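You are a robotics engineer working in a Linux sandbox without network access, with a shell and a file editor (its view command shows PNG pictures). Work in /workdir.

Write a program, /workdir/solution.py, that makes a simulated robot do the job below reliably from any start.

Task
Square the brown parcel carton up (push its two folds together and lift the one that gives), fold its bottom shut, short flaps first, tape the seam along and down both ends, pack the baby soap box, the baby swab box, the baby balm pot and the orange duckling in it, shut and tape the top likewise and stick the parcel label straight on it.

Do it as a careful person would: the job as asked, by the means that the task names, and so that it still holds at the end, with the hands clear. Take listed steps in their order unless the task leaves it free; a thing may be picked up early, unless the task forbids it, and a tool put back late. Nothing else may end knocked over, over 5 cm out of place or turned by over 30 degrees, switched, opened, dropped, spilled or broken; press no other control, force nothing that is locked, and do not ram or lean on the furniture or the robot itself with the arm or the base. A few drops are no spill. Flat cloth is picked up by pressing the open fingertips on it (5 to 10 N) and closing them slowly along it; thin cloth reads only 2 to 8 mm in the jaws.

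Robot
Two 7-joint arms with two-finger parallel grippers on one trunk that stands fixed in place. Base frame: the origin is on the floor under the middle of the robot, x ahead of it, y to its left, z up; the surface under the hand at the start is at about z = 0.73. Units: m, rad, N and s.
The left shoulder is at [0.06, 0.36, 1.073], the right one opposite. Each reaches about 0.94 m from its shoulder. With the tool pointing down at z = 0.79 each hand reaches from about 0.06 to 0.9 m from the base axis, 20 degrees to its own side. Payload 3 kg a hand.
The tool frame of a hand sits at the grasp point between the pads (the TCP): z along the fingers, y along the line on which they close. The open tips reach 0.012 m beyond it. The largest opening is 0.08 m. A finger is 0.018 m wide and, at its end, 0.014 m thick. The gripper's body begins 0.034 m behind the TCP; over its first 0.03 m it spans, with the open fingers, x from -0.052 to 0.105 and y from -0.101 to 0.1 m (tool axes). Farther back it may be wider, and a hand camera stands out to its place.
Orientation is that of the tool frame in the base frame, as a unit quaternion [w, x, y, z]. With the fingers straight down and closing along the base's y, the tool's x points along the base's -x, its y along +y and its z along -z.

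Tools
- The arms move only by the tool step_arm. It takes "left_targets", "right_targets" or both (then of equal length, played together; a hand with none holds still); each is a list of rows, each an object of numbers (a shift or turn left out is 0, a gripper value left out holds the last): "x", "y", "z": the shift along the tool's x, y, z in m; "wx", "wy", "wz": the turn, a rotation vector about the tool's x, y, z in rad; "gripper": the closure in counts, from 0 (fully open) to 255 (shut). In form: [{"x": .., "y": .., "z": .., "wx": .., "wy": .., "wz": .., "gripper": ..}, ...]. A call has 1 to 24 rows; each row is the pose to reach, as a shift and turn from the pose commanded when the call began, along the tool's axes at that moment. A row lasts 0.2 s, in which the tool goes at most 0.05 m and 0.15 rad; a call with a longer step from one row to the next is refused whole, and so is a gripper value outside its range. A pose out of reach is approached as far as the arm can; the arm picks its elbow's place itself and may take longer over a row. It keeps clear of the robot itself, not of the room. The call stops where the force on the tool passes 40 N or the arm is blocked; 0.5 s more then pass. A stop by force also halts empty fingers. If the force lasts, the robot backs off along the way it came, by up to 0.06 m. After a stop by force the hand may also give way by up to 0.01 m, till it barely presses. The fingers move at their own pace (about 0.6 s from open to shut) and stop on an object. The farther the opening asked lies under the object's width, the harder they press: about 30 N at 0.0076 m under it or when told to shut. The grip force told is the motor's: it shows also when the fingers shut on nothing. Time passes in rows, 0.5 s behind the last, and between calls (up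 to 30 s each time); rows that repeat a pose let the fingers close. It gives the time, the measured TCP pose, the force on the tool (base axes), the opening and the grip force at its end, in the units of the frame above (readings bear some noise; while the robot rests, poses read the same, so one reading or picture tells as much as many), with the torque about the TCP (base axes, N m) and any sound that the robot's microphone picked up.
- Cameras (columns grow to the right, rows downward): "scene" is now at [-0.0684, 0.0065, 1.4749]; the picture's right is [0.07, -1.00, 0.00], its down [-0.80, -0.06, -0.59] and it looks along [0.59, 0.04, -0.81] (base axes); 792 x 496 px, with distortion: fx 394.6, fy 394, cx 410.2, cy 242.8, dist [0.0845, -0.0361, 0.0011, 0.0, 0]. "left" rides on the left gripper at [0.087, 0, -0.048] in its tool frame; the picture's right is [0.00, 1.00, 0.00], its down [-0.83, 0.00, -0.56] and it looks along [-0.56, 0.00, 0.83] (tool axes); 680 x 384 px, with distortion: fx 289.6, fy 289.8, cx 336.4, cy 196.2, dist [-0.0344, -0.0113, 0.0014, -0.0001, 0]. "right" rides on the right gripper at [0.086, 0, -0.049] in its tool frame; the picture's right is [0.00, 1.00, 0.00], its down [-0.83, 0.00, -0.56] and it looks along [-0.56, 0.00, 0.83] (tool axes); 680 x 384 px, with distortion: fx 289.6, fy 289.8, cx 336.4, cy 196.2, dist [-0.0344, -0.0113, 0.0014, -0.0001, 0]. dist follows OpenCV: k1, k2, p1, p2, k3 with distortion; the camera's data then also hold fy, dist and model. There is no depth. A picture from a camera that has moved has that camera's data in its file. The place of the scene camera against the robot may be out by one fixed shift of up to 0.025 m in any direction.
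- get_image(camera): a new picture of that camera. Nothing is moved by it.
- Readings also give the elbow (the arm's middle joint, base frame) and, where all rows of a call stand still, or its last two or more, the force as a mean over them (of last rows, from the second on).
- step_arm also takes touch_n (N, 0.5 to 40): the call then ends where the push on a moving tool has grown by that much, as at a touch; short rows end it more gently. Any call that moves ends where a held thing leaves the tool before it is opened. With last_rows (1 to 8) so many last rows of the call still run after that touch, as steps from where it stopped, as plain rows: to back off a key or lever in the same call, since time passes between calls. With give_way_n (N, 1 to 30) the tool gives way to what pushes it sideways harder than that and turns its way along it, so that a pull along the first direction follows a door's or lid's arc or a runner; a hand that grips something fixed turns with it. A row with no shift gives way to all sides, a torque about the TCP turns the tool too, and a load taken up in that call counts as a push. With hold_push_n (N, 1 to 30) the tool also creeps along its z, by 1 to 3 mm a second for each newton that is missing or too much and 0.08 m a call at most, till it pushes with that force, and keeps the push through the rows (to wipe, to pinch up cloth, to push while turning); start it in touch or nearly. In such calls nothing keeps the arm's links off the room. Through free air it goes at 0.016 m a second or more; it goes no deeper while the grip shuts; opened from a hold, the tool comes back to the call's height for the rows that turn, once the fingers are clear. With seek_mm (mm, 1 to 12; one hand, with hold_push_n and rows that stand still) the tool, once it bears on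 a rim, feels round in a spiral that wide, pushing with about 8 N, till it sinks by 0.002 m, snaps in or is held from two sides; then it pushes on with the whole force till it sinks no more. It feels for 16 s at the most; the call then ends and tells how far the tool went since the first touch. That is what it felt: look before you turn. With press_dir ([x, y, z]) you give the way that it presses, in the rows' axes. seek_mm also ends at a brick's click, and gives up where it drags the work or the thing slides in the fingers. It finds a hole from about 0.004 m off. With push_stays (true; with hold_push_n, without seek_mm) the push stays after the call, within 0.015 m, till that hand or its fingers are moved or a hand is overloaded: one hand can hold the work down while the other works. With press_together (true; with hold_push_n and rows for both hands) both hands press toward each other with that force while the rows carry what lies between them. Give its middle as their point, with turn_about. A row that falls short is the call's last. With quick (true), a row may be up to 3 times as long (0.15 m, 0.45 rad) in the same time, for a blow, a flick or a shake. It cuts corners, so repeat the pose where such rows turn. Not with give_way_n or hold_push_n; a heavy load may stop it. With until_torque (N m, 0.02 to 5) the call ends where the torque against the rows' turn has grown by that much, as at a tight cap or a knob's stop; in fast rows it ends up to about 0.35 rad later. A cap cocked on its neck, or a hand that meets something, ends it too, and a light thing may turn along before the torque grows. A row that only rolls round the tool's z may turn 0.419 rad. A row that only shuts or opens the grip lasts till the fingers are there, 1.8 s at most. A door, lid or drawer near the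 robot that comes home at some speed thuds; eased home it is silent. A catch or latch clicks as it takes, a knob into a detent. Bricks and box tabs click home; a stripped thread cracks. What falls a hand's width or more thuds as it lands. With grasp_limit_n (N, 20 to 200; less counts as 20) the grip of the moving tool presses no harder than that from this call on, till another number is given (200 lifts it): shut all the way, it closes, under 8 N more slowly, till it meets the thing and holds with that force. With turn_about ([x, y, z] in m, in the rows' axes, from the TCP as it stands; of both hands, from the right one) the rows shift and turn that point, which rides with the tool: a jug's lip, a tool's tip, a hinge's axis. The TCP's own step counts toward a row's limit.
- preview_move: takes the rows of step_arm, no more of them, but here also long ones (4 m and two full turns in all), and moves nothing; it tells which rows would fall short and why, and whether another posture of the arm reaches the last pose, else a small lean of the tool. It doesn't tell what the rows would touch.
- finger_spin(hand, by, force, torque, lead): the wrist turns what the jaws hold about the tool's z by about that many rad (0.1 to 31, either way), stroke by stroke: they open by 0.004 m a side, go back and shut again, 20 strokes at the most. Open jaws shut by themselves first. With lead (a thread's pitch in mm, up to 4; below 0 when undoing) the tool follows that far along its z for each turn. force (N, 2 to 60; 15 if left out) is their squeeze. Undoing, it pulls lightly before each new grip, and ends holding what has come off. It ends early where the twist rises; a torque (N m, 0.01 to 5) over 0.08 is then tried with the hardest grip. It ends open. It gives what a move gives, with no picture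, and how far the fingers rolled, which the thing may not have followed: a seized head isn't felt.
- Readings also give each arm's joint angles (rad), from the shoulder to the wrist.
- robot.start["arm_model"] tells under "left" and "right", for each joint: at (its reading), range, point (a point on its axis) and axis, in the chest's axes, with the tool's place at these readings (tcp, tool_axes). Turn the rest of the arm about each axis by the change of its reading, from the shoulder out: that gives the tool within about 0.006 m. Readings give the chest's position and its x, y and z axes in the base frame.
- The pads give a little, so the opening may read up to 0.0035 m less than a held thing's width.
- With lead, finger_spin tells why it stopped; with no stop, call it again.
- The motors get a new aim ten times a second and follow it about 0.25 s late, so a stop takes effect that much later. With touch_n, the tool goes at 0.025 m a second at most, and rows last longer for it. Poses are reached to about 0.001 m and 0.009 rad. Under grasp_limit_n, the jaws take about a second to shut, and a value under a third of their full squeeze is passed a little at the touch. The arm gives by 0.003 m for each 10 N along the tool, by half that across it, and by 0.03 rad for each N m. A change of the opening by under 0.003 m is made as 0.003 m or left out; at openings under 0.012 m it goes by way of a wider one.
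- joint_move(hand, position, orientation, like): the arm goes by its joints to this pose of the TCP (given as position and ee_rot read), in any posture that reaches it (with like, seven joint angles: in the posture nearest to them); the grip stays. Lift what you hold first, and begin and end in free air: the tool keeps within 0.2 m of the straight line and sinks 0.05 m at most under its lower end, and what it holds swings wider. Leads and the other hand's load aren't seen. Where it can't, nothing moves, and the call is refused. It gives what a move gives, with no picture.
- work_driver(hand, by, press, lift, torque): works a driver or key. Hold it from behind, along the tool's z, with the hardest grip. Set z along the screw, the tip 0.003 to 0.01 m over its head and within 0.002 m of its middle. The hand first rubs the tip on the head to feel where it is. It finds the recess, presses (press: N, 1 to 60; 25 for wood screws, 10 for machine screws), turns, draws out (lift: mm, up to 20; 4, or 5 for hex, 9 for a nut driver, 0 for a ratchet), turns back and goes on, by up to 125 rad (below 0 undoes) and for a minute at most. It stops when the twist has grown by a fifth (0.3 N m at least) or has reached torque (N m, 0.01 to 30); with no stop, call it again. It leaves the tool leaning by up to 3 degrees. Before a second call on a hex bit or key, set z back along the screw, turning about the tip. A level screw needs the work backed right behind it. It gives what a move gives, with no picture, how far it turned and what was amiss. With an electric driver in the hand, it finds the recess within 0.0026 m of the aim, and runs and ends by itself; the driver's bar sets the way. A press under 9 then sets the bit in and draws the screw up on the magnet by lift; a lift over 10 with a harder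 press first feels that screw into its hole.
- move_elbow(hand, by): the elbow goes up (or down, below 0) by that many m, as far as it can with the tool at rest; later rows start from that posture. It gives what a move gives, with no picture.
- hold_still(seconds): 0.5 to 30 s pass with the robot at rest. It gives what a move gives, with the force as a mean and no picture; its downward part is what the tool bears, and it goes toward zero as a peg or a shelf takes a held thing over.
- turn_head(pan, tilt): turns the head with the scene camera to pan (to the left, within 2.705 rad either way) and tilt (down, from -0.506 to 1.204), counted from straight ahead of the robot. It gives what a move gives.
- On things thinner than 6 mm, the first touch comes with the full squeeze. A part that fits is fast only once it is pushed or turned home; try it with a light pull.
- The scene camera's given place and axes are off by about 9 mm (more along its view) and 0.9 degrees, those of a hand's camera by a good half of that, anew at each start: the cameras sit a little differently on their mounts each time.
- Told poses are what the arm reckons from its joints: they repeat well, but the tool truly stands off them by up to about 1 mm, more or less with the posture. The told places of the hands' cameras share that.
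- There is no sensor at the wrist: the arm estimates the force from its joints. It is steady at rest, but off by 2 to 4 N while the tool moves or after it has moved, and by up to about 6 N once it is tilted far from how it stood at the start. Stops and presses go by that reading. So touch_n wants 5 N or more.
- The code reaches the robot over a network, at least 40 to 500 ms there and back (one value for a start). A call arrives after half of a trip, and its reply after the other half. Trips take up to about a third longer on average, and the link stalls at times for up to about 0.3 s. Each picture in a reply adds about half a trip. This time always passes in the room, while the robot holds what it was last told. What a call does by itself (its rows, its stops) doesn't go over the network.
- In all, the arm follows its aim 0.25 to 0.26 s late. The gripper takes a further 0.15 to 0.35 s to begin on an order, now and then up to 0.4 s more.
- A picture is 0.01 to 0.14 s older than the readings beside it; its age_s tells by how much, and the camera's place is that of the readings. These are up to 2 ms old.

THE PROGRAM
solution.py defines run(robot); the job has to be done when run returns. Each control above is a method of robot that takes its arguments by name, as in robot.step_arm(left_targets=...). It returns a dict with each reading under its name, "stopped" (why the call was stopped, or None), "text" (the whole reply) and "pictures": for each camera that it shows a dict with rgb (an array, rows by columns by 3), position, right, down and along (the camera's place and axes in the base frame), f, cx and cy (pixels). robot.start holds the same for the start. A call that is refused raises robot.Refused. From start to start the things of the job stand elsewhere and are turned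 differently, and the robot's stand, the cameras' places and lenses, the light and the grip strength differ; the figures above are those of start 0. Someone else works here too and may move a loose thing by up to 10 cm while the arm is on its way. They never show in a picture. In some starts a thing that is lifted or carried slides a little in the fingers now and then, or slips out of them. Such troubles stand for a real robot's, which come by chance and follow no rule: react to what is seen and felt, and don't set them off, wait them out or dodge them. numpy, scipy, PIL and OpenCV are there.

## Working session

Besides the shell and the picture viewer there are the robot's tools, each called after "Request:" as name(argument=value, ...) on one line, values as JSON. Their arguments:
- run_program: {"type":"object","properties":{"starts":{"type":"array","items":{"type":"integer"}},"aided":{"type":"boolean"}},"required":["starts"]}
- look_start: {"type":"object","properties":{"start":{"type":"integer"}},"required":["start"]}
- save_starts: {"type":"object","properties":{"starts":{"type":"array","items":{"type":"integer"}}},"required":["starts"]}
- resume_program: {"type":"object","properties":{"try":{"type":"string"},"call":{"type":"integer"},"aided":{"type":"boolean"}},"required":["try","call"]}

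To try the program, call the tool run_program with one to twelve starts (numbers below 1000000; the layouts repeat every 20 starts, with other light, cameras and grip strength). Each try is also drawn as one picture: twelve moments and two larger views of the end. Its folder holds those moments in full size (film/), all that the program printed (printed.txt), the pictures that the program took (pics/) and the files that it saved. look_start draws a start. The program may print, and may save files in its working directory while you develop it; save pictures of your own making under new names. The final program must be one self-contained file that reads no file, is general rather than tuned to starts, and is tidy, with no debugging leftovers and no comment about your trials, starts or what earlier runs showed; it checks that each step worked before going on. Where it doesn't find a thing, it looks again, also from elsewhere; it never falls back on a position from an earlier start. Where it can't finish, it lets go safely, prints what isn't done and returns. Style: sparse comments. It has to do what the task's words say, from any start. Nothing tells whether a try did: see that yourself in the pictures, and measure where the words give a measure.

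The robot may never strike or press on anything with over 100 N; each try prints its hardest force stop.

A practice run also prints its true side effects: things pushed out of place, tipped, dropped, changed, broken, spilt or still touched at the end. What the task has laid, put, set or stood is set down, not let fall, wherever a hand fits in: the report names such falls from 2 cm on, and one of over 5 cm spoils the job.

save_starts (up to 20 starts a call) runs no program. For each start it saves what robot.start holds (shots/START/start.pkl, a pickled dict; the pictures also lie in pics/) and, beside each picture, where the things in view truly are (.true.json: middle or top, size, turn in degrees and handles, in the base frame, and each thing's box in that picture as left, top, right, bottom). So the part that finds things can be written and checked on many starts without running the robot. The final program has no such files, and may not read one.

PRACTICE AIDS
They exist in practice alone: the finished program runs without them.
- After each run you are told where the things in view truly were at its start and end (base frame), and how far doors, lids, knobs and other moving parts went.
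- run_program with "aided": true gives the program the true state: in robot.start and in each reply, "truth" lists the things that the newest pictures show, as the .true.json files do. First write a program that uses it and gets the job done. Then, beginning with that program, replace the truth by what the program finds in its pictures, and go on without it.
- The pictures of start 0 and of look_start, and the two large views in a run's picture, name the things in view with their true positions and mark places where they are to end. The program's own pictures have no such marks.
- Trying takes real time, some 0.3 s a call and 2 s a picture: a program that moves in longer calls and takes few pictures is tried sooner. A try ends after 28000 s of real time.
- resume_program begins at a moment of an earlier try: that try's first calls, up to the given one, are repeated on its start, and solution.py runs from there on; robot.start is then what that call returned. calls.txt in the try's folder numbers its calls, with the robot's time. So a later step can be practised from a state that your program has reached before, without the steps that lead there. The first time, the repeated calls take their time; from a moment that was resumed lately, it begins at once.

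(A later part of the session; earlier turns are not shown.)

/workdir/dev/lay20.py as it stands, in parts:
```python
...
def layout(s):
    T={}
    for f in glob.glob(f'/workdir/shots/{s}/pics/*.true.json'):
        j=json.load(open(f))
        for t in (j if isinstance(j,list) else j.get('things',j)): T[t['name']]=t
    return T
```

```bash
cd /workdir; cat src/aid.py; cat st19; cat dev/see.py dev/data.py; cat dev/t7.py; cat dev/t4.py
```

```text
import json
from types import SimpleNamespace as NS
np.set_printoptions(precision=4, suppress=True, linewidth=200)

class Box:
    def __init__(self, rim, yaw, angle, shorts, longs):
        self.rim, self.yaw, self.angle, self.shorts, self.longs = rim, yaw, angle, shorts, longs
    def toward(self, d):
        Q = rot(Z, self.yaw)
        return [a if a @ d >= 0 else -a for a in (Q[:, 0], Q[:, 1])]
    def long(self, n):
        return self.longs[int(rot(Z, self.yaw)[:, 1] @ n > 0)]

def truth_box(T):
    c = T.get('c')
    ang = next((T[k]['now'] if k != 'c back wall' else 180 - T[k]['now'] for k in ('c left wall', 'c right wall', 'c back wall') if k in T), None)
    up = c['centre'][2] < 0.82
    Q = rot(Z, c['yaw']); u = Q[:, 0]; n = Q[:, 1]
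    d = n * sin(ang) + u * cos(ang) if not up else -n * sin(ang) + u * cos(ang)
    return c, ang, up, u, n

class Eyes:
    def __init__(self, arms):
        self.arms = arms; self.T = {}; self.n = 0
    def take(self, r):
        T = {t['name'].replace('brown parcel carton', 'c'): t for t in r.get('truth', [])}
        self.T.update(T); return T
    def pic(self, cam, tag=''):
        r = self.arms.robot.get_image(camera=cam); T = self.take(r)
        with open('truth.jsonl', 'a') as f:
            f.write(json.dumps(dict(cam=cam, tag=tag, T=T, pos=[float(x) for x in r['pictures'][cam]['position']], tool={h: [self.arms.now[h + '_position'], self.arms.now[h + '_ee_rot'], self.arms.now[h + '_joint angles'], self.arms.now[h + '_opening']] for h in SIDE})) + '\n')
        return T
    def log(self, tag):
        a = self.arms; r = a.now
        T = {t['name'].replace('brown parcel carton', 'c'): t for t in r.get('truth', [])}
        ang = {''.join(w[0] + (w[1] if w in ('back', 'bottom') else '') for w in n.split()[1:]): t['now'] for n, t in sorted(T.items()) if 'now' in t}
        ang = ' '.join('%s=%.0f' % (k, v) for k, v in ang.items() if abs(v) > 2.5 and abs(v - 90) > 2.5)
        c = T.get('c'); i = T.get('c inside')
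        if getattr(self, 'joints', 1): tag = str(tag) + ' ' + ' '.join(h[0] + str(np.round(r[h + '_joint angles'], 1).tolist()).replace(' ', '') for h in SIDE if min(2.86 - abs(r[h + '_joint angles'][4]), 1.6 - abs(r[h + '_joint angles'][2]), r[h + '_joint angles'][5] + 0.576, 2.077 - r[h + '_joint angles'][6], 3.648 + r[h + '_joint angles'][6]) < 0.3)
        print(' ', tag, ang, (c['yaw'], c['tilt']) if c else '', i['top'] if i else '', 'L', r['left_wrist_force'], r['left_opening'], 'R', r['right_wrist_force'], r['right_opening'], a.heard,
              [l for l in r['text'].split('\n') if 'leant' in l] or '')
        a.heard = ''
    def over(self, hand, point, height=0.27, yaw=None, tilt=22, tag=''):
        yaw = -90 * SIDE[hand] * 0.5 if yaw is None else yaw
        R = down(yaw, tilt)
        along = R @ unit(vec(-0.56, 0, 0.83))
        eye = point - along * height / -along[2]
        other = 'left' if hand == 'right' else 'right'
        if np.linalg.norm((self.arms.aim[other][0] - point)[:2]) < 0.3 and tag != 'gun': self.arms.rest(other)
        self.arms.travel({hand: (eye - R @ vec(0.087, 0, -0.048), R)}, height=min(CLEAR, eye[2] - 0.05), grip=OPEN)
        return self.pic(hand, tag)
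    def survey(self):
        self.pic('scene', 'survey')
        for h, y in (('left', 0.2), ('right', -0.35)):
            self.over(h, vec(0.55, y, TABLE), 0.4, 0, tag='survey')
        T = self.T; xs = []; ys = []
        for n in ('gift board', 'blue tape gun'):
            t = T[n]; Q = rot(Z, t['yaw'])
            P = [vec(*t['centre']) + Q @ vec(a * t['size'][0] / 2, b * t['size'][1] / 2, 0) for a in (1, -1) for b in (1, -1)]
            xs.append(min(p[0] for p in P))
            if n == 'gift board': y = np.array([vec(*t['centre']) + Q @ vec(a * t['size'][0] / 2, b * t['size'][1] / 2, 0) for a in np.linspace(-1, 1, 21) for b in np.linspace(-1, 1, 21)])
        print('edge', min(xs) - 0.03, 'gifts', y[:, 1].min())
        return min(xs) - 0.03, y
    def gun(self):
        if 'blue tape gun' not in self.T: self.T['blue tape gun'] = dict(centre=[0.47, -0.65, 0.759])
        c = vec(*self.T['blue tape gun']['centre'])
        if c[2] > 0.765: c = vec(0.47, -0.65, 0.759)
        self.over('right', c, 0.25, 0, tag='gun')
        t = self.T['blue tape gun']; print('  gun', t['centre'], t['yaw'], t['tilt'])
        return vec(*t['centre']) + rot(Z, t['yaw']) @ vec(0.141, -0.05, 0), t['yaw']
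    def flat(self):
        self.arms.rest('left')
        self.pic('scene', 'flat')
        c = self.T.get('c') or self.T.get('c left wall') or dict(centre=[0.39, -0.17])
        self.over('right', vec(c['centre'][0] + 0.07, c['centre'][1], TABLE), 0.33, 45, tag='flat')
        T = self.T; c = T['c']; u = rot(Z, c['yaw']) @ X
        ang = T['c left wall']['now'] if 'c left wall' in T else 180 - T['c back wall']['now']
        print('  flat', c['centre'], c['yaw'], c['tilt'], ang)
        return NS(fold=vec(c['centre'][0], c['centre'][1], 0) - 0.105 * u, u=u, yaw=c['yaw'], angle=ang)
    def box(self):
        i = self.T.get('c inside'); c = self.T.get('c')
        up = c is not None and 0.76 < c['centre'][2] < 0.82 and c['tilt'] > 80
        up = getattr(self, 'up', False)
        H = TABLE + (0.1135 if up else 0.1865)
        p = getattr(self, 'spot')
        self.T = {k: v for k, v in self.T.items() if not k.startswith('c')}
        self.over('right', vec(p[0], p[1], H), 0.27, tag='box'); self.pic('scene', 'box')
        T = self.T
        if 'c' not in T:
            self.arms.rest(); self.pic('scene', 'box')
        c = T['c']
        ang = next((T[k]['now'] if k != 'c back wall' else 180 - T[k]['now'] for k in ('c left wall', 'c right wall', 'c back wall') if k in T), 88)
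        e = 'top' if up else 'bottom'
        g = lambda s, d: T.get('c %s %s flap' % (s, e), {}).get('now', d)
        u = rot(Z, c['yaw']) @ X; n = rot(Z, c['yaw']) @ Y
        rim = vec(c['centre'][0], c['centre'][1], H) + 0.0765 * (cos(ang) * u + sin(ang) * n * (-1 if up else 1))
        longs = [g('front', g('back', 0)), g('back', g('front', 0))]
        if (vec(*c['centre']) - rim) @ n > 0: longs = longs[::-1]
        b = Box(rim, c['yaw'], ang, [g('left', 90), g('right', 90)], longs)
        print('  box', rim, c['yaw'], c['tilt'], 'wall', ang, b.shorts, b.longs, {k: (v['centre'], v['tilt']) for k, v in T.items() if k[:4] in ('baby', 'oran') and abs(v['centre'][1] - rim[1]) < 0.1})
        return b
    def gift(self, gift, close=False):
        t = self.T.get(gift.name) or dict(centre=[0.45, 0.2])
        if not close or gift.name not in self.pic('left', 'close'):
            self.over('left', vec(t['centre'][0], t['centre'][1], TABLE + 0.04), 0.25, tag='gift')
        t = self.T[gift.name]
        return NS(place=vec(t['centre'][0], t['centre'][1], t['centre'][2] - gift.height / 2), yaw=t['yaw'] if 'pot' not in gift.name else -90)
    def label(self):
        t = self.T.get('parcel label') or dict(centre=[0.68, 0.17])
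        self.over('left', vec(t['centre'][0] - 0.03, t['centre'][1], TABLE + 0.075), 0.2, tilt=5, yaw=-20, tag='label')
        t = self.T['parcel label']
        return vec(*t['centre']) - 0.057 * rot(Z, t['yaw'] + 90) @ X, t['yaw'] + 90
{'edge': (0.2770273317602354), 'spot': array([ 0.46, -0.16,  0.  ]), 'gun_home': (array([ 0.6009, -0.4678,  0.759 ]), -7.0), 'tape_yaw': (34.0), 'tape_spot': array([ 0.4651, -0.1711,  0.    ]), 'flip_spot': array([ 0.48, -0.16,  0.  ])}
exec(open('/workdir/dev/data.py').read()); exec(open('/workdir/src/b_see.py').read())
import pickle,time
np.set_printoptions(precision=2,suppress=True,linewidth=200)
def calib(run):
    f=run+'/cal.pkl'
    if not os.path.exists(f):
        S=[s for s in shots(run) if s[2]=='survey']; V=[View(c,p) for n,c,tag,p,T,_ in S[:13]]; E=mount_errors(V)
        pickle.dump({c:(E[c],colour_cast([v for v in V if v.camera==c])) for c in CAMERAS},open(f,'wb'))
    return pickle.load(open(f,'rb'))
def views(run,cal=None):
    C=calib(cal or run); S=shots(run); V=[]
    for n,c,tag,p,T,tool in S:
        v=View(c,p).correct(*C[c]); v.name,v.tag,v.T,v.tool=n,tag,T,tool; V.append(v)
    return V
def draw(view,parts,colour=None,col=(255,0,255)):
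    im=view.rgb.copy()
    if colour:
        view.evidence(colour,np.zeros((1,2))); im=cv2.cvtColor(((view.maps[colour,0]+1)*127).astype(np.uint8),cv2.COLOR_GRAY2RGB)
    mix,n=view.outline(parts,200)
    for p in view.project(mix@np.vstack(parts)): cv2.circle(im,tuple(np.int32(np.clip(p,-1e4,1e4)*16)),10,col,-1,shift=4)
    return im
def sheetpng(ims,cols,path='/tmp/m.png',sc=1):
    H=max(i.shape[0] for i in ims);W=max(i.shape[1] for i in ims); G=np.zeros((-(-len(ims)//cols)*H,cols*W,3),np.uint8)
    for k,i in enumerate(ims): G[k//cols*H:k//cols*H+i.shape[0],k%cols*W:k%cols*W+i.shape[1]]=i
    cv2.imwrite(path,cv2.resize(G,None,fx=sc,fy=sc,interpolation=cv2.INTER_AREA)[:,:,::-1])
SURV=[f'runs/074_start{s}' for s in (0,1,2,10,12,17)]+['runs/075_start19','runs/075_start25']
import json,glob,os,cv2,numpy as np
exec(open('/workdir/src/a_core.py').read())
def shots(run):
    """list of (name, cam, tag, picture dict, truth, tool)"""
    L=[json.loads(l) for l in open(run+'/truth.jsonl')]
    fs=sorted(f for f in glob.glob(run+'/pics/*.json') if not f.endswith('.true.json') and not os.path.basename(f).startswith('000'))
    out=[];i=0
    for f in fs:
        j=json.load(open(f)); cam=f[:-5].split('_')[-1]
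        k=next((k for k in range(i,len(L)) if L[k]['cam']==cam and np.allclose(L[k]['pos'],j['position'],atol=2e-4)),None)
        if k is None: continue
        i=k+1; j['rgb']=cv2.imread(f[:-5]+'.png')[:,:,::-1].copy()
        out.append((os.path.basename(f)[:-5],cam,L[k]['tag'],j,L[k]['T'],L[k]['tool']))
    return out
HM={}; exec(open('/workdir/dev/handm.py').read().split('def ori')[0],HM)
exec(open('/workdir/dev/reach.py').read()); exec(open('/workdir/dev/lay20.py').read()); exec('class Gift'+open('/workdir/src/c_job.py').read().split('class Gift')[1])
EDGE=[.22,.222,.385,.222,.308,.208,.31,.276,.28,.218,.375,.235,.264,.212,.31,.332,.272,.306,.234,.276]
REL={'baby soap box':(-0.043,-0.056,84),'baby swab box':(0.046,0.051,94),'baby balm pot':(0.045,-0.056,0),'orange duckling':(-0.043,0.052,-70)}
def gap(W,c,a,u,v,top):
    q=np.c_[abs((W-c)@rot(Z,a))[:,:2]-(u,v),W[:,2]-top]; return (np.linalg.norm(np.maximum(q,0),axis=1)+np.minimum(q.max(1),0)).min()
for s in range(20):
    T=layout(s); k=next((k for k in REL if k in T),None)
    by=T[k]['yaw']-REL[k][2]; bc=vec(*T[k]['centre'])-rot(Z,by)@vec(*REL[k][:2],0)
    G={n:(bc+rot(Z,by)@vec(a,b,0),by+c) for n,(a,b,c) in REL.items()}
    l=T['parcel label']; lc=vec(*l['centre']); h=l['yaw']+90
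    OB={'feeder':(lc+0.026*rot(Z,h)@X,h,.059,.06,.805),'label':(lc,h,.057,.038,.806)}
    for n,(a,b,t) in zip(REL,((.04,.026,.77),(.037,.024,.78),(.023,.023,.778),(.026,.018,.785))): OB[n[5:9]]=(*G[n],a,b,t)
    C=[]
    for g in GIFTS:
        OB.pop(g.name[5:9]); p,y=G[g.name]; c=[]
        for t in (range(0,360,30) if 'pot' in g.name else [a+b for a in (0,180) for b in ((0,-30,30) if 'duck' in g.name else (0,-10,10) if 'soap' in g.name else (0,))]):
            yaw=y+g.turn+t; R=down(yaw,g.tilt); P=vec(p[0],p[1],0.738+g.height-g.depth)-g.inset*down(yaw)[:,0]
            W=P+HM['hand'](min(0.04,g.width/2+0.007))@R.T; e,m,r=reach('left',(P,R),False)
            if e<0.002 and m>0.1: c.append((W,min((gap(W,*o),n) for n,o in OB.items())))
        C.append(c)
    best=[]
    for x in np.arange(max(0.41,EDGE[s]+0.10),0.53,0.01):
        for y in np.arange(-0.16,-0.3,-0.01):
            if np.hypot(x-.06,y-.36)>0.725 or np.hypot(x-.06,y+.36)<0.39: continue
            d=[max(min(o,(min(gap(W,vec(x,y,0),0,.075,.16,.895),gap(W,vec(x,y,0),0,.126,.105,.90)),'flap')) for W,o in c) for c in C]
            best.append((sum(min(a[0],0.015) for a in d)-0.01*np.hypot(x-.46,y+.16),x,y,d))
    _,x,y,d=max(best); print('%2d spot %.3f %.3f'%(s,x,y),' | '.join('%3d %s'%(a*1e3,n[:4]) for a,n in d))
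exec(open('/workdir/dev/see.py').read())
def truth_pose(T):
    c=T['c']; ang=next((T[k]['now'] if k!='c back wall' else 180-T[k]['now'] for k in ('c left wall','c right wall','c back wall') if k in T),89)
    up=c['centre'][2]<0.82; Q=rot(Z,c['yaw']); u,n=Q[:,0],Q[:,1]
    ctr=vec(*c['centre'])+0.0765*(cos(ang)*u+sin(ang)*n*(-1 if up else 1)); e='top' if up else 'bottom'
    g=lambda s: T.get('c %s %s flap'%(s,e),{}).get('now',np.nan)
    return up,vec(ctr[0],ctr[1],c['yaw'],180-ang if up else ang,g('left'),g('right'),*((g('back'),g('front')) if up else (g('front'),g('back'))))
if __name__=='__main__':
  ims=[]; rng=np.random.default_rng(0)
  for run in ('065','067','070','071','072','073'):
    V=views(f'runs/{run}_start19','runs/075_start19'); last=None
    for v,w in zip(V,V[1:]):
        if v.tag=='box' and v.camera=='right':
            T={**v.T,**w.T}
            if 'c' not in T: continue
            up,t=truth_pose(T); g=np.nan_to_num(t,nan=80)
            if last is not None and abs(g-last).max()<1: continue
            last=g; m=standing_carton(0.1135 if up else 0.1865); g0=g+rng.normal(size=8)*(.02,.02,4,0,5,5,5,5); g0[3]=90
            t0=time.time(); x,s=search(m,g0,(.03,.03,10,1,8,8,8,8),[v,w],card,0.015,0.12,(-10,0,10))
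            print(run,v.name,t[2:].round(),'err',(x-t)[:2]*1e3,(x-t)[2:].round(1),'%.2f %.1fs'%(s,time.time()-t0)); ims.append(draw(v,m(x),card))
  sheetpng(ims[:16],4,sc=0.65)
```

```bash
cd /workdir; cat dev/lay20.py; python3 dev/lay20.py; cat solution.py | tail -50; cat dev/reach.py dev/kin.py
```

```text
import json,glob,re
def layout(s):
    T={}
    for f in glob.glob(f'/workdir/shots/{s}/pics/*.true.json'):
        j=json.load(open(f))
        for t in (j if isinstance(j,list) else j.get('things',j)): T[t['name']]=t
    return T
        T = self.T; c = T['c']; u = rot(Z, c['yaw']) @ X
        ang = T['c left wall']['now'] if 'c left wall' in T else 180 - T['c back wall']['now']
        print('  flat', c['centre'], c['yaw'], c['tilt'], ang)
        return NS(fold=vec(c['centre'][0], c['centre'][1], 0) - 0.105 * u, u=u, yaw=c['yaw'], angle=ang)
    def box(self):
        i = self.T.get('c inside'); c = self.T.get('c')
        up = c is not None and 0.76 < c['centre'][2] < 0.82 and c['tilt'] > 80
        up = getattr(self, 'up', False)
        H = TABLE + (0.1135 if up else 0.1865)
        p = getattr(self, 'spot')
        self.T = {k: v for k, v in self.T.items() if not k.startswith('c')}
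        self.over('right', vec(p[0], p[1], H), 0.27, tag='box'); self.pic('scene', 'box')
        T = self.T
        if 'c' not in T:
            self.arms.rest(); self.pic('scene', 'box')
        c = T['c']
        ang = next((T[k]['now'] if k != 'c back wall' else 180 - T[k]['now'] for k in ('c left wall', 'c right wall', 'c back wall') if k in T), 88)
        e = 'top' if up else 'bottom'
        g = lambda s, d: T.get('c %s %s flap' % (s, e), {}).get('now', d)
        u = rot(Z, c['yaw']) @ X; n = rot(Z, c['yaw']) @ Y
        rim = vec(c['centre'][0], c['centre'][1], H) + 0.0765 * (cos(ang) * u + sin(ang) * n * (-1 if up else 1))
        longs = [g('front', g('back', 0)), g('back', g('front', 0))]
        if (vec(*c['centre']) - rim) @ n > 0: longs = longs[::-1]
        b = Box(rim, c['yaw'], ang, [g('left', 90), g('right', 90)], longs)
        print('  box', rim, c['yaw'], c['tilt'], 'wall', ang, b.shorts, b.longs, {k: (v['centre'], v['tilt']) for k, v in T.items() if k[:4] in ('baby', 'oran') and abs(v['centre'][1] - rim[1]) < 0.1})
        return b
    def gift(self, gift, close=False):
        t = self.T.get(gift.name) or dict(centre=[0.45, 0.2])
        if not close or gift.name not in self.pic('left', 'close'):
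            self.over('left', vec(t['centre'][0], t['centre'][1], TABLE + 0.04), 0.25, tag='gift')
        t = self.T[gift.name]
        return NS(place=vec(t['centre'][0], t['centre'][1], t['centre'][2] - gift.height / 2), yaw=t['yaw'] if 'pot' not in gift.name else -90)
    def label(self):
        t = self.T.get('parcel label') or dict(centre=[0.68, 0.17])
        self.over('left', vec(t['centre'][0] - 0.03, t['centre'][1], TABLE + 0.075), 0.2, tilt=5, yaw=-20, tag='label')
        t = self.T['parcel label']
        return vec(*t['centre']) - 0.057 * rot(Z, t['yaw'] + 90) @ X, t['yaw'] + 90

def run(robot):
    arms = Arms(robot); eyes = Eyes(arms)
    arms.rest()
    eyes.pic('scene', 'survey')
    V={'right':[(0.45,-0.5,0,28),(0.45,-0.2,0,0),(0.5,-0.15,45,-5),(0.55,-0.05,90,15),(0.62,-0.1,170,25),(0.58,-0.08,-60,20)],
       'left':[(0.42,0.25,0,25),(0.45,0.1,0,0),(0.5,0.2,-45,-5),(0.55,0.15,-90,15),(0.62,0.15,-170,25),(0.56,0.08,60,20)]}
    for h, vs in V.items():
        for x, y, yaw, t in vs:
            arms.travel({h: (vec(x, y, CLEAR), down(yaw, t))})
            eyes.pic(h, 'survey')
        arms.rest(h)
    eyes.pic('scene', 'survey')
import numpy as np
K={}; exec(open('/workdir/dev/kin.py').read().split("if __name__")[0],K)
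exec(open('/workdir/src/a_core.py').read())
A=Arms.__new__(Arms)
def reach(h,pose,pr=True,tag=''):
    turn=-SIDE[h]*np.radians(A.azimuth(h,pose[0])); like=vec(turn,0,0,2.2,0,1.0,np.radians(A.roll(h,pose)))
    q,e,m,P=K['ARM'][h].ik(pose[0],pose[1],like,80)
    if pr: print(tag,h,pose[0].round(2),'err %.3f marg %.2f reach %.2f'%(e,m,np.linalg.norm(P[5]-P[1])),q.round(1))
    return e,m,np.linalg.norm(P[5]-P[1])
import pickle,numpy as np
exec(open('/workdir/dev/base1.py').read().split('class Bot')[0])
S=pickle.load(open('/workdir/shots/19/start.pkl','rb')); M=S['arm_model']; CH=V(0,0,1.0729)
def skew(a): return np.array([[0,-a[2],a[1]],[a[2],0,-a[0]],[-a[1],a[0],0]])
class Arm:
    def __init__(s,h):
        m=M[h]; s.h=h; s.at=V(*m['at']); s.ax=[unit(a) for a in m['axis']]; s.pt=[V(*p)+CH for p in m['point']]
        s.lo,s.hi=np.array(m['range']).T; s.tcp=V(*m['tcp'])+CH; s.R=np.array(m['tool_axes']).T
        s.K=[skew(a) for a in s.ax]; s.K2=[k@k for k in s.K]
    def fk(s,q):
        R=np.eye(3); t=np.zeros(3); A=[];P=[]
        for i in range(7):
            A.append(R@s.ax[i]); P.append(R@s.pt[i]+t); d=q[i]-s.at[i]
            r=np.eye(3)+np.sin(d)*s.K[i]+(1-np.cos(d))*s.K2[i]
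            t=t+R@(s.pt[i]-r@s.pt[i]); R=R@r
        return R@s.tcp+t,R@s.R,np.array(A),np.array(P)
    def ik(s,p,R,q=None,it=60,q0=None):
        q=s.at.copy() if q is None else q.copy()
        mid=V(0,0,0,2.0,0,1.2,-0.8)
        for k in range(it):
            t,r,A,P=s.fk(q)
            e=np.r_[p-t,Rot.from_matrix(R@r.T).as_rotvec()*0.3]
            J=np.r_[np.cross(A,t-P).T,A.T*0.3]
            Ji=J.T@np.linalg.inv(J@J.T+1e-4*np.eye(6))
            g=-(q-mid)*V(0.3,0.1,1,0,0.15,0,0)*0.1
            g+=0.5*(np.maximum(0,s.lo+0.35-q)-np.maximum(0,q-s.hi+0.35))
            dq=Ji@e+(np.eye(7)-Ji@J)@g*(k<it-8)
            dq*=min(1,0.3/np.abs(dq).max()); q=np.clip(q+dq,s.lo,s.hi)
        t,r,A,P=s.fk(q)
        err=np.linalg.norm(p-t)+0.1*np.linalg.norm(Rot.from_matrix(R@r.T).as_rotvec())
        return q,err,min((q-s.lo).min(),(s.hi-q).min()),P
ARM={h:Arm(h) for h in('left','right')}
def chk(h,poses,pr=True,tag=''):
    a=ARM[h]; q=a.at; out=[]
    p0,R0,_,_=a.fk(q)
    for p,R in poses:
        rv=Rot.from_matrix(R0.T@R).as_rotvec(); n=int(np.linalg.norm(rv)/0.5)+1
        for i in range(1,n+1):
            q,e,m,P=a.ik(p0+(p-p0)*i/n,R0@Rot.from_rotvec(rv*i/n).as_matrix(),q,40 if i==n else 12)
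        p0,R0=p,R; out.append((e,m,q,P))
        if pr: print(tag,h[0],p.round(3),'err %.3f marg %.2f'%(e,m),q.round(2),'elb',P[3].round(2),'wr',P[4].round(2))
    return out
if __name__=='__main__':
    print(ARM['left'].fk(V(2.217,1.023,-0.935,2.297,-0.529,0.056,1.998))[3])
    print(ARM['left'].fk(V(1.742,0.763,-0.672,2.22,-0.733,0.12,1.97))[3])
    chk('left',[(V(0.38,-0.112,0.747),down(0)@rot(Y,-33*D))])
    chk('left',[(V(0.38,-0.112,0.747),down(-60*D)@rot(Y,-5*D))])
    chk('right',[(V(0.38,-0.112,0.747),down(0)@rot(Y,-33*D))])
```

View /workdir/start0/pics/000_scene.png

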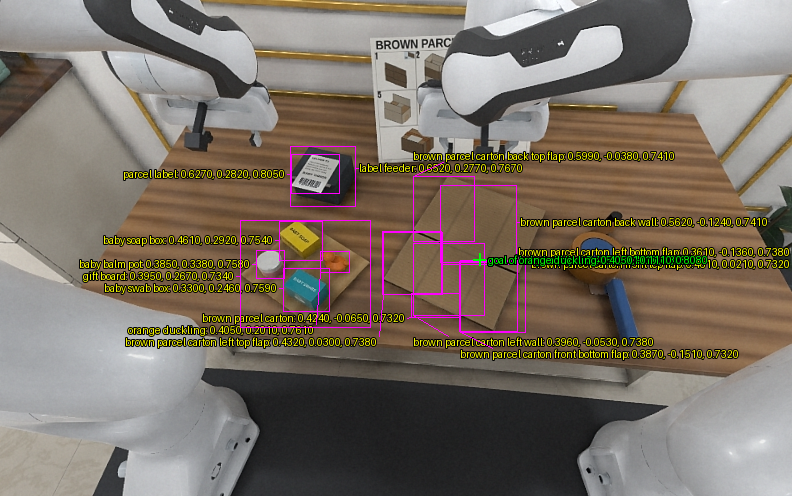

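```bash
cd /workdir; for f in t1 t2 t3 t5 t6 t9; do echo "#### $f"; cat dev/$f.py; done; cat dev/handm.py | head -30
```

```text
#### t1
exec(open('/workdir/dev/see.py').read())
M={'baby soap box':(rigid(block((-.04,.04),(-.026,.026),(.008,.04))),yellow,range(0,180,30)),
'baby swab box':(rigid(block((-.037,.037),(-.024,.024),(.008,.05))),teal,range(0,180,30)),
'baby balm pot':(rigid(drum(0,0,.0255,(.008,.048))),pale,(0,)),
'orange duckling':(rigid(egg(vec(0,0,.024),vec(.025,.02,.016)),egg(vec(.011,0,.0435),.0115)),orange,range(0,360,45)),
'parcel label':(rigid(block((-.038,.038),(-.057,.057),(.075,.0751))),white,range(0,180,20))}
for run in SURV:
    V=views(run); T={}; [T.update(v.T) for v in V]; L=[v for v in V if v.camera=='left']; R=[v for v in V if v.camera=='right']; print(run,calib(run)['left'][1],calib(run)['right'][1])
    for n,(m,c,turns) in M.items():
        t0=time.time(); x,s=search(m,(0.55,0.15,0),(.02,.02,30),L[::2],c,0.01,0.32,turns); t=T[n]; t1=time.time()-t0
        e=lambda x:np.r_[(x[:2]-t['centre'][:2])*1e3,wrap(x[2]-t['yaw'],0,360 if 'duck' in n else 180)*('pot' not in n)]
        print('  %-16s'%n,e(x),'%.2f %.1fs'%(s,t1),'R',e(fit(m,x,(.02,.02,30),R,c,0.006)[0]))
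    t0=time.time(); x,s=search(lying_carton,(0.36,-0.17,0,2),(.03,.03,10,1),R[1:4],card,0.02,0.26,range(-60,61,10)); t=T['c']
    print('  flat',(x[:2]+0.105*rot(Z,t['yaw'])[:2,0]-t['centre'][:2])*1e3,x[2:]-(t['yaw'],0),'%.2f %.1fs'%(s,time.time()-t0))
#### t2
exec(open('/workdir/dev/see.py').read())
lab=rigid(block((-.038,.038),(-.057,.057),(.075,.0751)))
for run in SURV:
    V=views(run); T={}; [T.update(v.T) for v in V]; t=T['parcel label']; o=run[-2:]
    for v in V[1:13]:
        x0=(*t['centre'][:2],t['yaw'])
        if not v.sees(v.project(lab(x0)[0])).all(): o+='|    -     -'; continue
        x,s=fit(lab,x0,(.02,.02,30),[v],white,0.008); e=(x[:2]-x0[:2])*1e3
        o+='|%5.1f %5.1f'%tuple(e) if s>0.7 else '|    ?     ?'
    print(o)
#### t3
exec(open('/workdir/dev/see.py').read())
src=open('/workdir/src/b_see.py').read().replace("    return dict(zip(CAMERAS, x.reshape(3, 6) * scales))","    return dict(zip(CAMERAS, x.reshape(3, 6) * scales)), meet(x,*matches), matches, noise, cameras"); exec(src)
for run in SURV:
    S=[s for s in shots(run) if s[2]=='survey']; V=[View(c,p) for n,c,tag,p,T,_ in S[:13]]
    E,(gap,f1,f2,P,sine),M,noise,cams=mount_errors(V); cams=np.array(cams); ok=(abs(gap/noise)<2)&(sine>0.3)
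    o=run[-2:]
    for a,b in ((0,0),(1,1),(1,0)):
        k=ok&(cams[M[0]]==a)&(cams[M[1]]==b); z=(P[k,2]-0.73)*1e3
        o+=' | %d%d '%(a,b)+' '.join('%3d'%c for c in np.histogram(z,np.arange(-7,14,2))[0])+' lab %.1f'%np.median(z[abs(z-75)<8]-75)
    print(o)
#### t5
exec(open('/workdir/dev/see.py').read())
ims=[]
def gun(p): return placed(p,[block((p[3],p[4]),(p[5]-p[6],p[5]+p[6]),(0.029-p[7],0.029+p[7])),drum(p[8],p[9],p[10],(p[11],p[11]+1e-4))])
def duck(p): return placed(p,[egg(vec(p[3],0,p[4]),p[5:8]),egg(vec(p[8],0,p[9]),p[10]),egg(vec(p[11],0,p[12]),0.004),egg(vec(p[13],0,p[14]),0.004)])
for run in SURV+['runs/070_start19','runs/073_start19','runs/072_start19']:
    V=views(run,run if run in SURV else 'runs/075_start19')
    G=[v for v in V if v.camera=='right' and 'blue tape gun' in v.T and v.T['blue tape gun']['centre'][2]<0.76]
    if G:
        t=G[-1].T['blue tape gun']; G=[v for v in G if v.T['blue tape gun']['centre']==t['centre']]; r=vec(*t['centre'])+rot(Z,t['yaw'])@vec(.141,-.05,0)
        x,s=fit(gun,(r[0],r[1],t['yaw'],-0.295,-0.165,0.033,0.011,0.016,-0.109,0.058,0.036,0.056),(1e-5,1e-5,1e-3)+(.005,)*9,G,blue,0.01)
        print(run,len(G),(x[3:]*1e3).round(1),'%.2f'%s)
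        if run[-2:] in('19','t0'): ims+=[draw(G[0],gun(x)),draw(G[0],gun(x),blue)]
    G=[v for v in V if v.camera=='left' and 'orange duckling' in v.T]
    if G and run[5:8]!='073':
        t=G[-1].T['orange duckling']; G=[v for v in G if v.T['orange duckling']['centre']==t['centre']]
        x,s=fit(duck,(*t['centre'][:2],t['yaw'],0,.024,.022,.02,.016,.011,.0435,.0115,.022,.042,-.022,.033),(1e-5,1e-5,1e-3)+(.003,)*12,G,orange,0.005)
        print('      duck',len(G),(x[3:]*1e3).round(1),'%.2f'%s)
        if run[5:8]=='072': ims+=[draw(g,duck(x)) for g in G[-2:]]
sheetpng(ims[:2]+ims[-4:],2)
#### t6
exec(open('/workdir/dev/see.py').read())
# draw the assumed hand shape on scene pictures
def handparts(p,R,op=0.08):
    P=[block((-.02,.02),(-.101,.101),(-.034,-.1)),block((-.052,-.02),(-.025,.025),(-.034,-.1)),block((0.02,.105),(-.025,.025),(-.055,-.075))]
    P+=[block((-.009,.009),(s*op/2,s*(op/2+.014)),(.012,-.034)) for s in (1,-1)]
    return [p+q@R.T for q in P]
ims=[]
V=views('runs/075_start19')+views('runs/073_start19','runs/075_start19')[:2]
for v in V:
    if v.camera!='scene': continue
    for h in SIDE:
        w,x,y,z=v.tool[h][1]; p,R=vec(*v.tool[h][0]),Rotation.from_quat([x,y,z,w]).as_matrix(); c=v.project(p-0.04*R[:,2])
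        if v.sees(c):
            im=cv2.resize(v.rgb,None,fx=4,fy=4,interpolation=cv2.INTER_CUBIC)
            for q in handparts(p,R): cv2.polylines(im,[cv2.convexHull(np.int32(v.project(q)*4+1.5))],True,(255,0,255),1)
            a,b=np.int32(np.maximum(c*4-330,0)); ims.append(im[b:b+660,a:a+660])
sheetpng(ims[:1]+ims[-2:],3)
#### t9
exec(open('/workdir/dev/see.py').read())
ims=[]
for run in SURV:
    V=views(run)[1:13]; xs=np.arange(1.1,0.1,-0.004); ys=np.arange(0.75,-1.1,-0.004); P=block(xs,ys,(TABLE,)).reshape(len(xs),len(ys),3); acc=[]
    for v in V:
        m=v.project(P).astype(np.float32); im=cv2.remap(v.rgb,m[...,0],m[...,1],cv2.INTER_LINEAR).astype(np.float32); im[~(v.sees(m)&(m[...,1]<285)&(v.depth(P)>0.1))]=np.nan; acc.append(im)
    im=np.nan_to_num(np.nanmedian(acc,0)).astype(np.uint8)
    for y in np.arange(-1,0.8,0.2): cv2.line(im,(int((0.75-y)/0.004),0),(int((0.75-y)/0.004),250),(0,255,0) if abs(y)<.01 else (0,0,255),1)
    for x in (0.2,0.4,0.6,0.8,1.0): cv2.line(im,(0,int((1.1-x)/0.004)),(470,int((1.1-x)/0.004)),(0,0,255),1)
    cv2.putText(im,run[-2:],(5,20),0,0.7,(255,255,0),2); ims.append(im)
sheetpng(ims,3,sc=1.2)
import numpy as np, itertools
exec(open('/workdir/dev/base1.py').read().split('class Bot')[0])
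def seg(a,b,n=8): return [np.array(a)+(np.array(b)-np.array(a))*t for t in np.linspace(0,1,n)]
def hand(open_=0.032):
    P=[]
    prof=[(0.0,0.034),(0.093,0.034),(0.099,0.042),(0.101,0.055),(0.098,0.08),(0.093,0.103),(0.09,0.15),(0.044,0.16)]
    for sy in (1,-1):
        for sx in (1,-1):
            for a,b in zip(prof,prof[1:]):
                P+=seg((sx*0.018,sy*a[0],a[1]),(sx*0.018,sy*b[0],b[1]),4)
        P+=seg((-0.052,sy*0.016,0.048),(-0.052,sy*0.016,0.085),5)
        cam=[(0.03,0.1),(0.068,0.068),(0.095,0.055),(0.105,0.072),(0.085,0.087)]
        for a,b in zip(cam,cam[1:]): P+=seg((a[0],sy*0.013,a[1]),(b[0],sy*0.013,b[1]),4)
        for sx in (1,-1): P+=seg((sx*0.009,sy*(open_+0.014),-0.012),(sx*0.01,sy*(open_+0.026),0.034),3)
    for t in np.arange(12)*np.pi/6: P+=seg((0.044*np.cos(t),0.044*np.sin(t),0.115),(0.044*np.cos(t),0.044*np.sin(t),0.25),10)
    P=np.array(P); P[:,2]*=-1; return P
H=hand()
def ori(psi,al,ph): return rot(Z,psi*D)@down(90*D)@rot(X,ph*D)@rot(Y,al*D)
def room(R,z,thl=0,ths=0):
    W=H@R.T; h=W[:,2]+z; m=h<0.919; W=W[m]; h=h[m]
    lu=0.105+np.maximum(h-0.84,0)*np.tan(ths*D); lv=0.0745+np.maximum(h-0.8435,0)*np.tan(thl*D)
    body=H[m][:,2]<-0.0335
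    return (-lu-W[:,0]).max(),(lu-W[:,0]).min(),(-lv-W[:,1]).max(),(lv-W[:,1]).min(),h[body&(np.abs(H[m][:,1])>0.06)].min()
if __name__=='__main__':
    import cv2
    print(ori(0,10,0).round(2))
    ims=[]
    for z in (0.785,0.8):
      row=[]
      for thl,ths in ((0,0),(10,0),(20,0),(20,20),(35,0)):
```

```bash
cd /workdir; cat > /tmp/l.py <<'E'
exec(open('/workdir/dev/lay20.py').read())
for s in range(20):
    T=layout(s); o='%2d'%s
    for n in ('brown parcel carton','blue tape gun','gift board','parcel label'):
        t=T.get(n); o+=' | '+(('%.3f %6.3f %4.0f'%(t['centre'][0],t['centre'][1],t['yaw'])) if t else '                 ')
    print(o)
print(T.keys())
E
python3 /tmp/l.py; cat runs/073_start19/printed.txt | cut -c1-220 | head -70
```

```text
 0 | 0.424 -0.065  -23 |                   | 0.395  0.267  149 | 0.627  0.282 -103
 1 | 0.420 -0.332  -24 | 0.422 -0.579   -1 | 0.408  0.042 -135 | 0.617  0.084  -96
 2 | 0.546 -0.271   28 |                   | 0.571  0.189  -59 | 0.810  0.045  -84
 3 | 0.449 -0.151    6 |                   |                   | 0.613  0.196 -104
 4 | 0.494 -0.246    9 | 0.539 -0.478    0 | 0.503  0.221  179 | 0.697  0.198  -92
 5 | 0.363 -0.131    0 |                   | 0.409  0.203 -122 | 0.613  0.176  -76
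 6 | 0.532 -0.016  -10 |                   | 0.503  0.303 -142 | 0.717  0.199  -74
 7 | 0.432 -0.179   21 | 0.497 -0.474   18 | 0.441  0.174  -51 | 0.726  0.147 -113
 8 | 0.467 -0.281  -15 | 0.504 -0.521  -26 | 0.444  0.132   68 | 0.717  0.096  -85
 9 | 0.401 -0.064  -32 |                   | 0.398  0.237  -80 | 0.589  0.231  -87
10 | 0.549 -0.197   11 |                   | 0.554  0.087 -156 | 0.734  0.090  -88
11 |                   | 0.461 -0.536   -3 | 0.416  0.177 -120 | 0.624  0.173 -110
12 | 0.473 -0.128   40 | 0.470 -0.471   16 | 0.432  0.267 -157 | 0.708  0.150 -100
13 |                   |                   |                   | 0.588  0.157 -108
14 | 0.563 -0.013    9 |                   | 0.506  0.275   46 | 0.734  0.282  -68
15 | 0.494 -0.199  -15 | 0.565 -0.462  -15 | 0.501  0.105  -61 | 0.747  0.160  -65
16 | 0.476 -0.196  -10 |                   |                   | 0.686  0.091  -96
17 | 0.496 -0.028  -39 | 0.578 -0.358    3 | 0.451  0.250  -85 | 0.715  0.323  -54
18 | 0.430 -0.160  -18 | 0.455 -0.414   -7 | 0.433  0.155  101 | 0.631  0.279 -118
19 | 0.496 -0.112    0 | 0.467 -0.401   -7 | 0.457  0.307  -79 | 0.673  0.147  -67
dict_keys(['brown parcel carton', 'baby soap box', 'brown parcel carton inside', 'baby swab box', 'baby balm pot', 'orange duckling', 'parcel label', 'brown parcel carton left bottom flap', 'brown parcel carton left wall', 'brown parcel carton front bottom flap', 'brown parcel carton back bottom flap', 'brown parcel carton back wall', 'brown parcel carton left top flap', 'gift board', 'brown parcel carton front top flap', 'blue tape gun'])
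== shorts2 call 1 t=766
  box [ 0.4585 -0.1604  0.8435] -90.0 90 wall 89.7 [-43.9, -44.2] [-39.1, -38.6] {'baby soap box': ([0.432, -0.16, 0.75], 0), 'baby swab box': ([0.504, -0.16, 0.758], 0), 'baby balm pot': ([0.432, -0.161, 0.786], 0), 'or
  shorts  ltf=112 rtf=114 (-90.0, 90) [0.459, -0.16, 0.738] L [0.8, -1.1, 2.7] 0.08 R [2.2, 0.5, 7.9] 0.08  
== longs2 call 14 t=797
  box [ 0.4595 -0.1604  0.8435] -90.0 90 wall 89.7 [63.0, 64.0] [-39.1, -38.6] {'baby soap box': ([0.432, -0.161, 0.75], 0), 'baby swab box': ([0.504, -0.161, 0.758], 0), 'baby balm pot': ([0.432, -0.161, 0.786], 0), 'or
  rolled  batf=69 ftf=-39 (-90.0, 90) [0.46, -0.16, 0.738] L [3.0, -1.7, -3.7] 0.0035 R [0.5, -1.8, 0.2] 0.08  
  pushed   (-90.0, 90) [0.46, -0.16, 0.738] L [3.3, -1.1, 1.1] 0.0 R [-1.6, -3.1, 17.2] 0.08  
== turn2 call 41 t=859
  box [ 0.4625 -0.1601  0.8435] -91.0 90 wall 89.7 [86.8, 87.2] [51.0, 45.2] {'baby soap box': ([0.436, -0.159, 0.749], 0), 'baby swab box': ([0.507, -0.161, 0.758], 0), 'baby balm pot': ([0.436, -0.16, 0.785], 0), 'oran
  turned  batf=51 ftf=45 ltf=87 rtf=87 (-146.0, 90) [0.468, -0.17, 0.738] L [-0.1, 1.9, -3.1] 0.0794 R [4.6, -5.9, 2.3] 0.08  
  box [ 0.4679 -0.1708  0.8435] -146.0 90 wall 89.7 [86.8, 87.2] [50.6, 45.1] {'baby soap box': ([0.453, -0.148, 0.749], 0), 'baby swab box': ([0.493, -0.208, 0.758], 0), 'baby balm pot': ([0.452, -0.149, 0.785], 0), 'or
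== tape2 call 62 t=900
  box [ 0.4679 -0.1708  0.8435] -146.0 90 wall 89.7 [86.8, 87.2] [50.6, 45.1] {'baby soap box': ([0.453, -0.148, 0.749], 0), 'baby swab box': ([0.493, -0.208, 0.758], 0), 'baby balm pot': ([0.452, -0.149, 0.785], 0), 'or
  gun [0.467, -0.61, 0.759] 0.0 0
  held   (-146.0, 90) [0.468, -0.17, 0.738] L [-2.3, -0.8, 11.6] 0.0634 R [1.9, -0.8, -4.3] 0.0221  
  start   (-146.0, 90) [0.468, -0.17, 0.738] L [-2.2, -1.9, 11.2] 0.0634 R [-0.9, 0.2, 0.6] 0.0221  
  wall   (-146.0, 90) [0.468, -0.17, 0.738] L [-2.3, -1.8, 11.5] 0.0634 R [5.1, 3.8, 0.7] 0.0227 heard: rip 
  corner   (-146.0, 90) [0.468, -0.17, 0.738] L [-1.7, -2.3, 10.8] 0.0634 R [1.1, 1.4, 0.2] 0.0221 heard: rip, rip 
  top 0.8432   (-146.0, 90) [0.468, -0.17, 0.738] L [-1.6, 1.2, 8.6] 0.08 R [2.4, 2.4, 9.6] 0.0221 heard: rip 
  top 0.8435   (-146.0, 90) [0.468, -0.17, 0.738] L [-1.6, 1.1, 8.4] 0.08 R [1.5, 2.1, 8.3] 0.0221 heard: rip, rip 
  top 0.8434   (-146.0, 90) [0.468, -0.17, 0.738] L [-1.6, 1.0, 8.4] 0.08 R [2.3, 1.3, 7.8] 0.0221 heard: rip, rip 
  top 0.8432   (-146.0, 90) [0.468, -0.17, 0.738] L [-1.3, 0.9, 8.4] 0.08 R [1.3, 2.3, 11.6] 0.0221 heard: rip, rip 
  (-0.132, -0.018, 55)   (-146.0, 90) [0.468, -0.17, 0.738] L [-1.1, 0.7, 7.9] 0.08 R [0.6, 1.8, 2.0] 0.0221  
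  (-0.119, -0.028, 55)   (-146.0, 90) [0.468, -0.17, 0.738] L [-2.0, 1.3, 9.0] 0.08 R [-3.2, -1.4, 4.1] 0.0221 heard: rip 
  (-0.118, -0.054, 55)   (-146.0, 90) [0.468, -0.17, 0.738] L [-0.9, 0.7, 8.2] 0.08 R [-3.4, -1.5, 3.2] 0.0221 heard: rip, snap, rip 
  (-0.17, 0.04, 10)   (-146.0, 90) [0.468, -0.17, 0.738] L [-1.7, 0.9, 8.6] 0.08 R [0.5, 1.9, -0.5] 0.0221 heard: snap 
== park2 call 101 t=1003
== turn3 call 105 t=1015
  box [ 0.4679 -0.1708  0.8435] -146.0 90 wall 89.7 [89.7, 89.7] [90.0, 89.9] {'baby soap box': ([0.453, -0.148, 0.749], 0), 'baby swab box': ([0.493, -0.208, 0.758], 0), 'baby balm pot': ([0.452, -0.149, 0.785], 0), 'or
  turned   (180.0, 90) [0.459, -0.159, 0.738] L [0.8, 8.2, -1.8] 0.08 R [1.9, -9.7, 2.7] 0.08  
  box [ 0.4586 -0.1595  0.8435] 180.0 90 wall 89.7 [89.7, 89.7] [90.0, 89.9] {'baby soap box': ([0.459, -0.133, 0.749], 0), 'baby swab box': ([0.458, -0.205, 0.758], 0), 'baby balm pot': ([0.452, -0.149, 0.785], 0), 'ora
== label call 132 t=1071
  box [ 0.4786 -0.1595  0.8435] 180.0 90 wall 89.7 [89.7, 89.7] [90.0, 89.9] {'baby soap box': ([0.478, -0.133, 0.749], 0), 'baby swab box': ([0.478, -0.204, 0.758], 0), 'baby balm pot': ([0.452, -0.149, 0.785], 0), 'ora
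  label   (180.0, 90)  L [-4.6, 1.5, 14.7] 0.0099 R [1.0, -1.1, -0.4] 0.08  
  pressed   (180.0, 90)  L [3.3, 0.7, 6.1] 0.0019 R [-3.4, -3.4, 10.7] 0.0298  
  peeled   (180.0, 90)  L [0.0, -3.1, -2.4] 0.0176 R [-3.7, -2.8, 9.3] 0.0298  
== home call 165 t=1156
  gun [0.467, -0.612, 0.759] 0.0 0
== end call 177 t=1180
  box [ 0.4706 -0.1595  0.8435] 180.0 90 wall 89.7 [89.7, 89.7] [90.0, 89.9] {'baby soap box': ([0.478, -0.133, 0.749], 0), 'baby swab box': ([0.478, -0.204, 0.758], 0), 'baby balm pot': ([0.452, -0.149, 0.785], 0), 'ora
```

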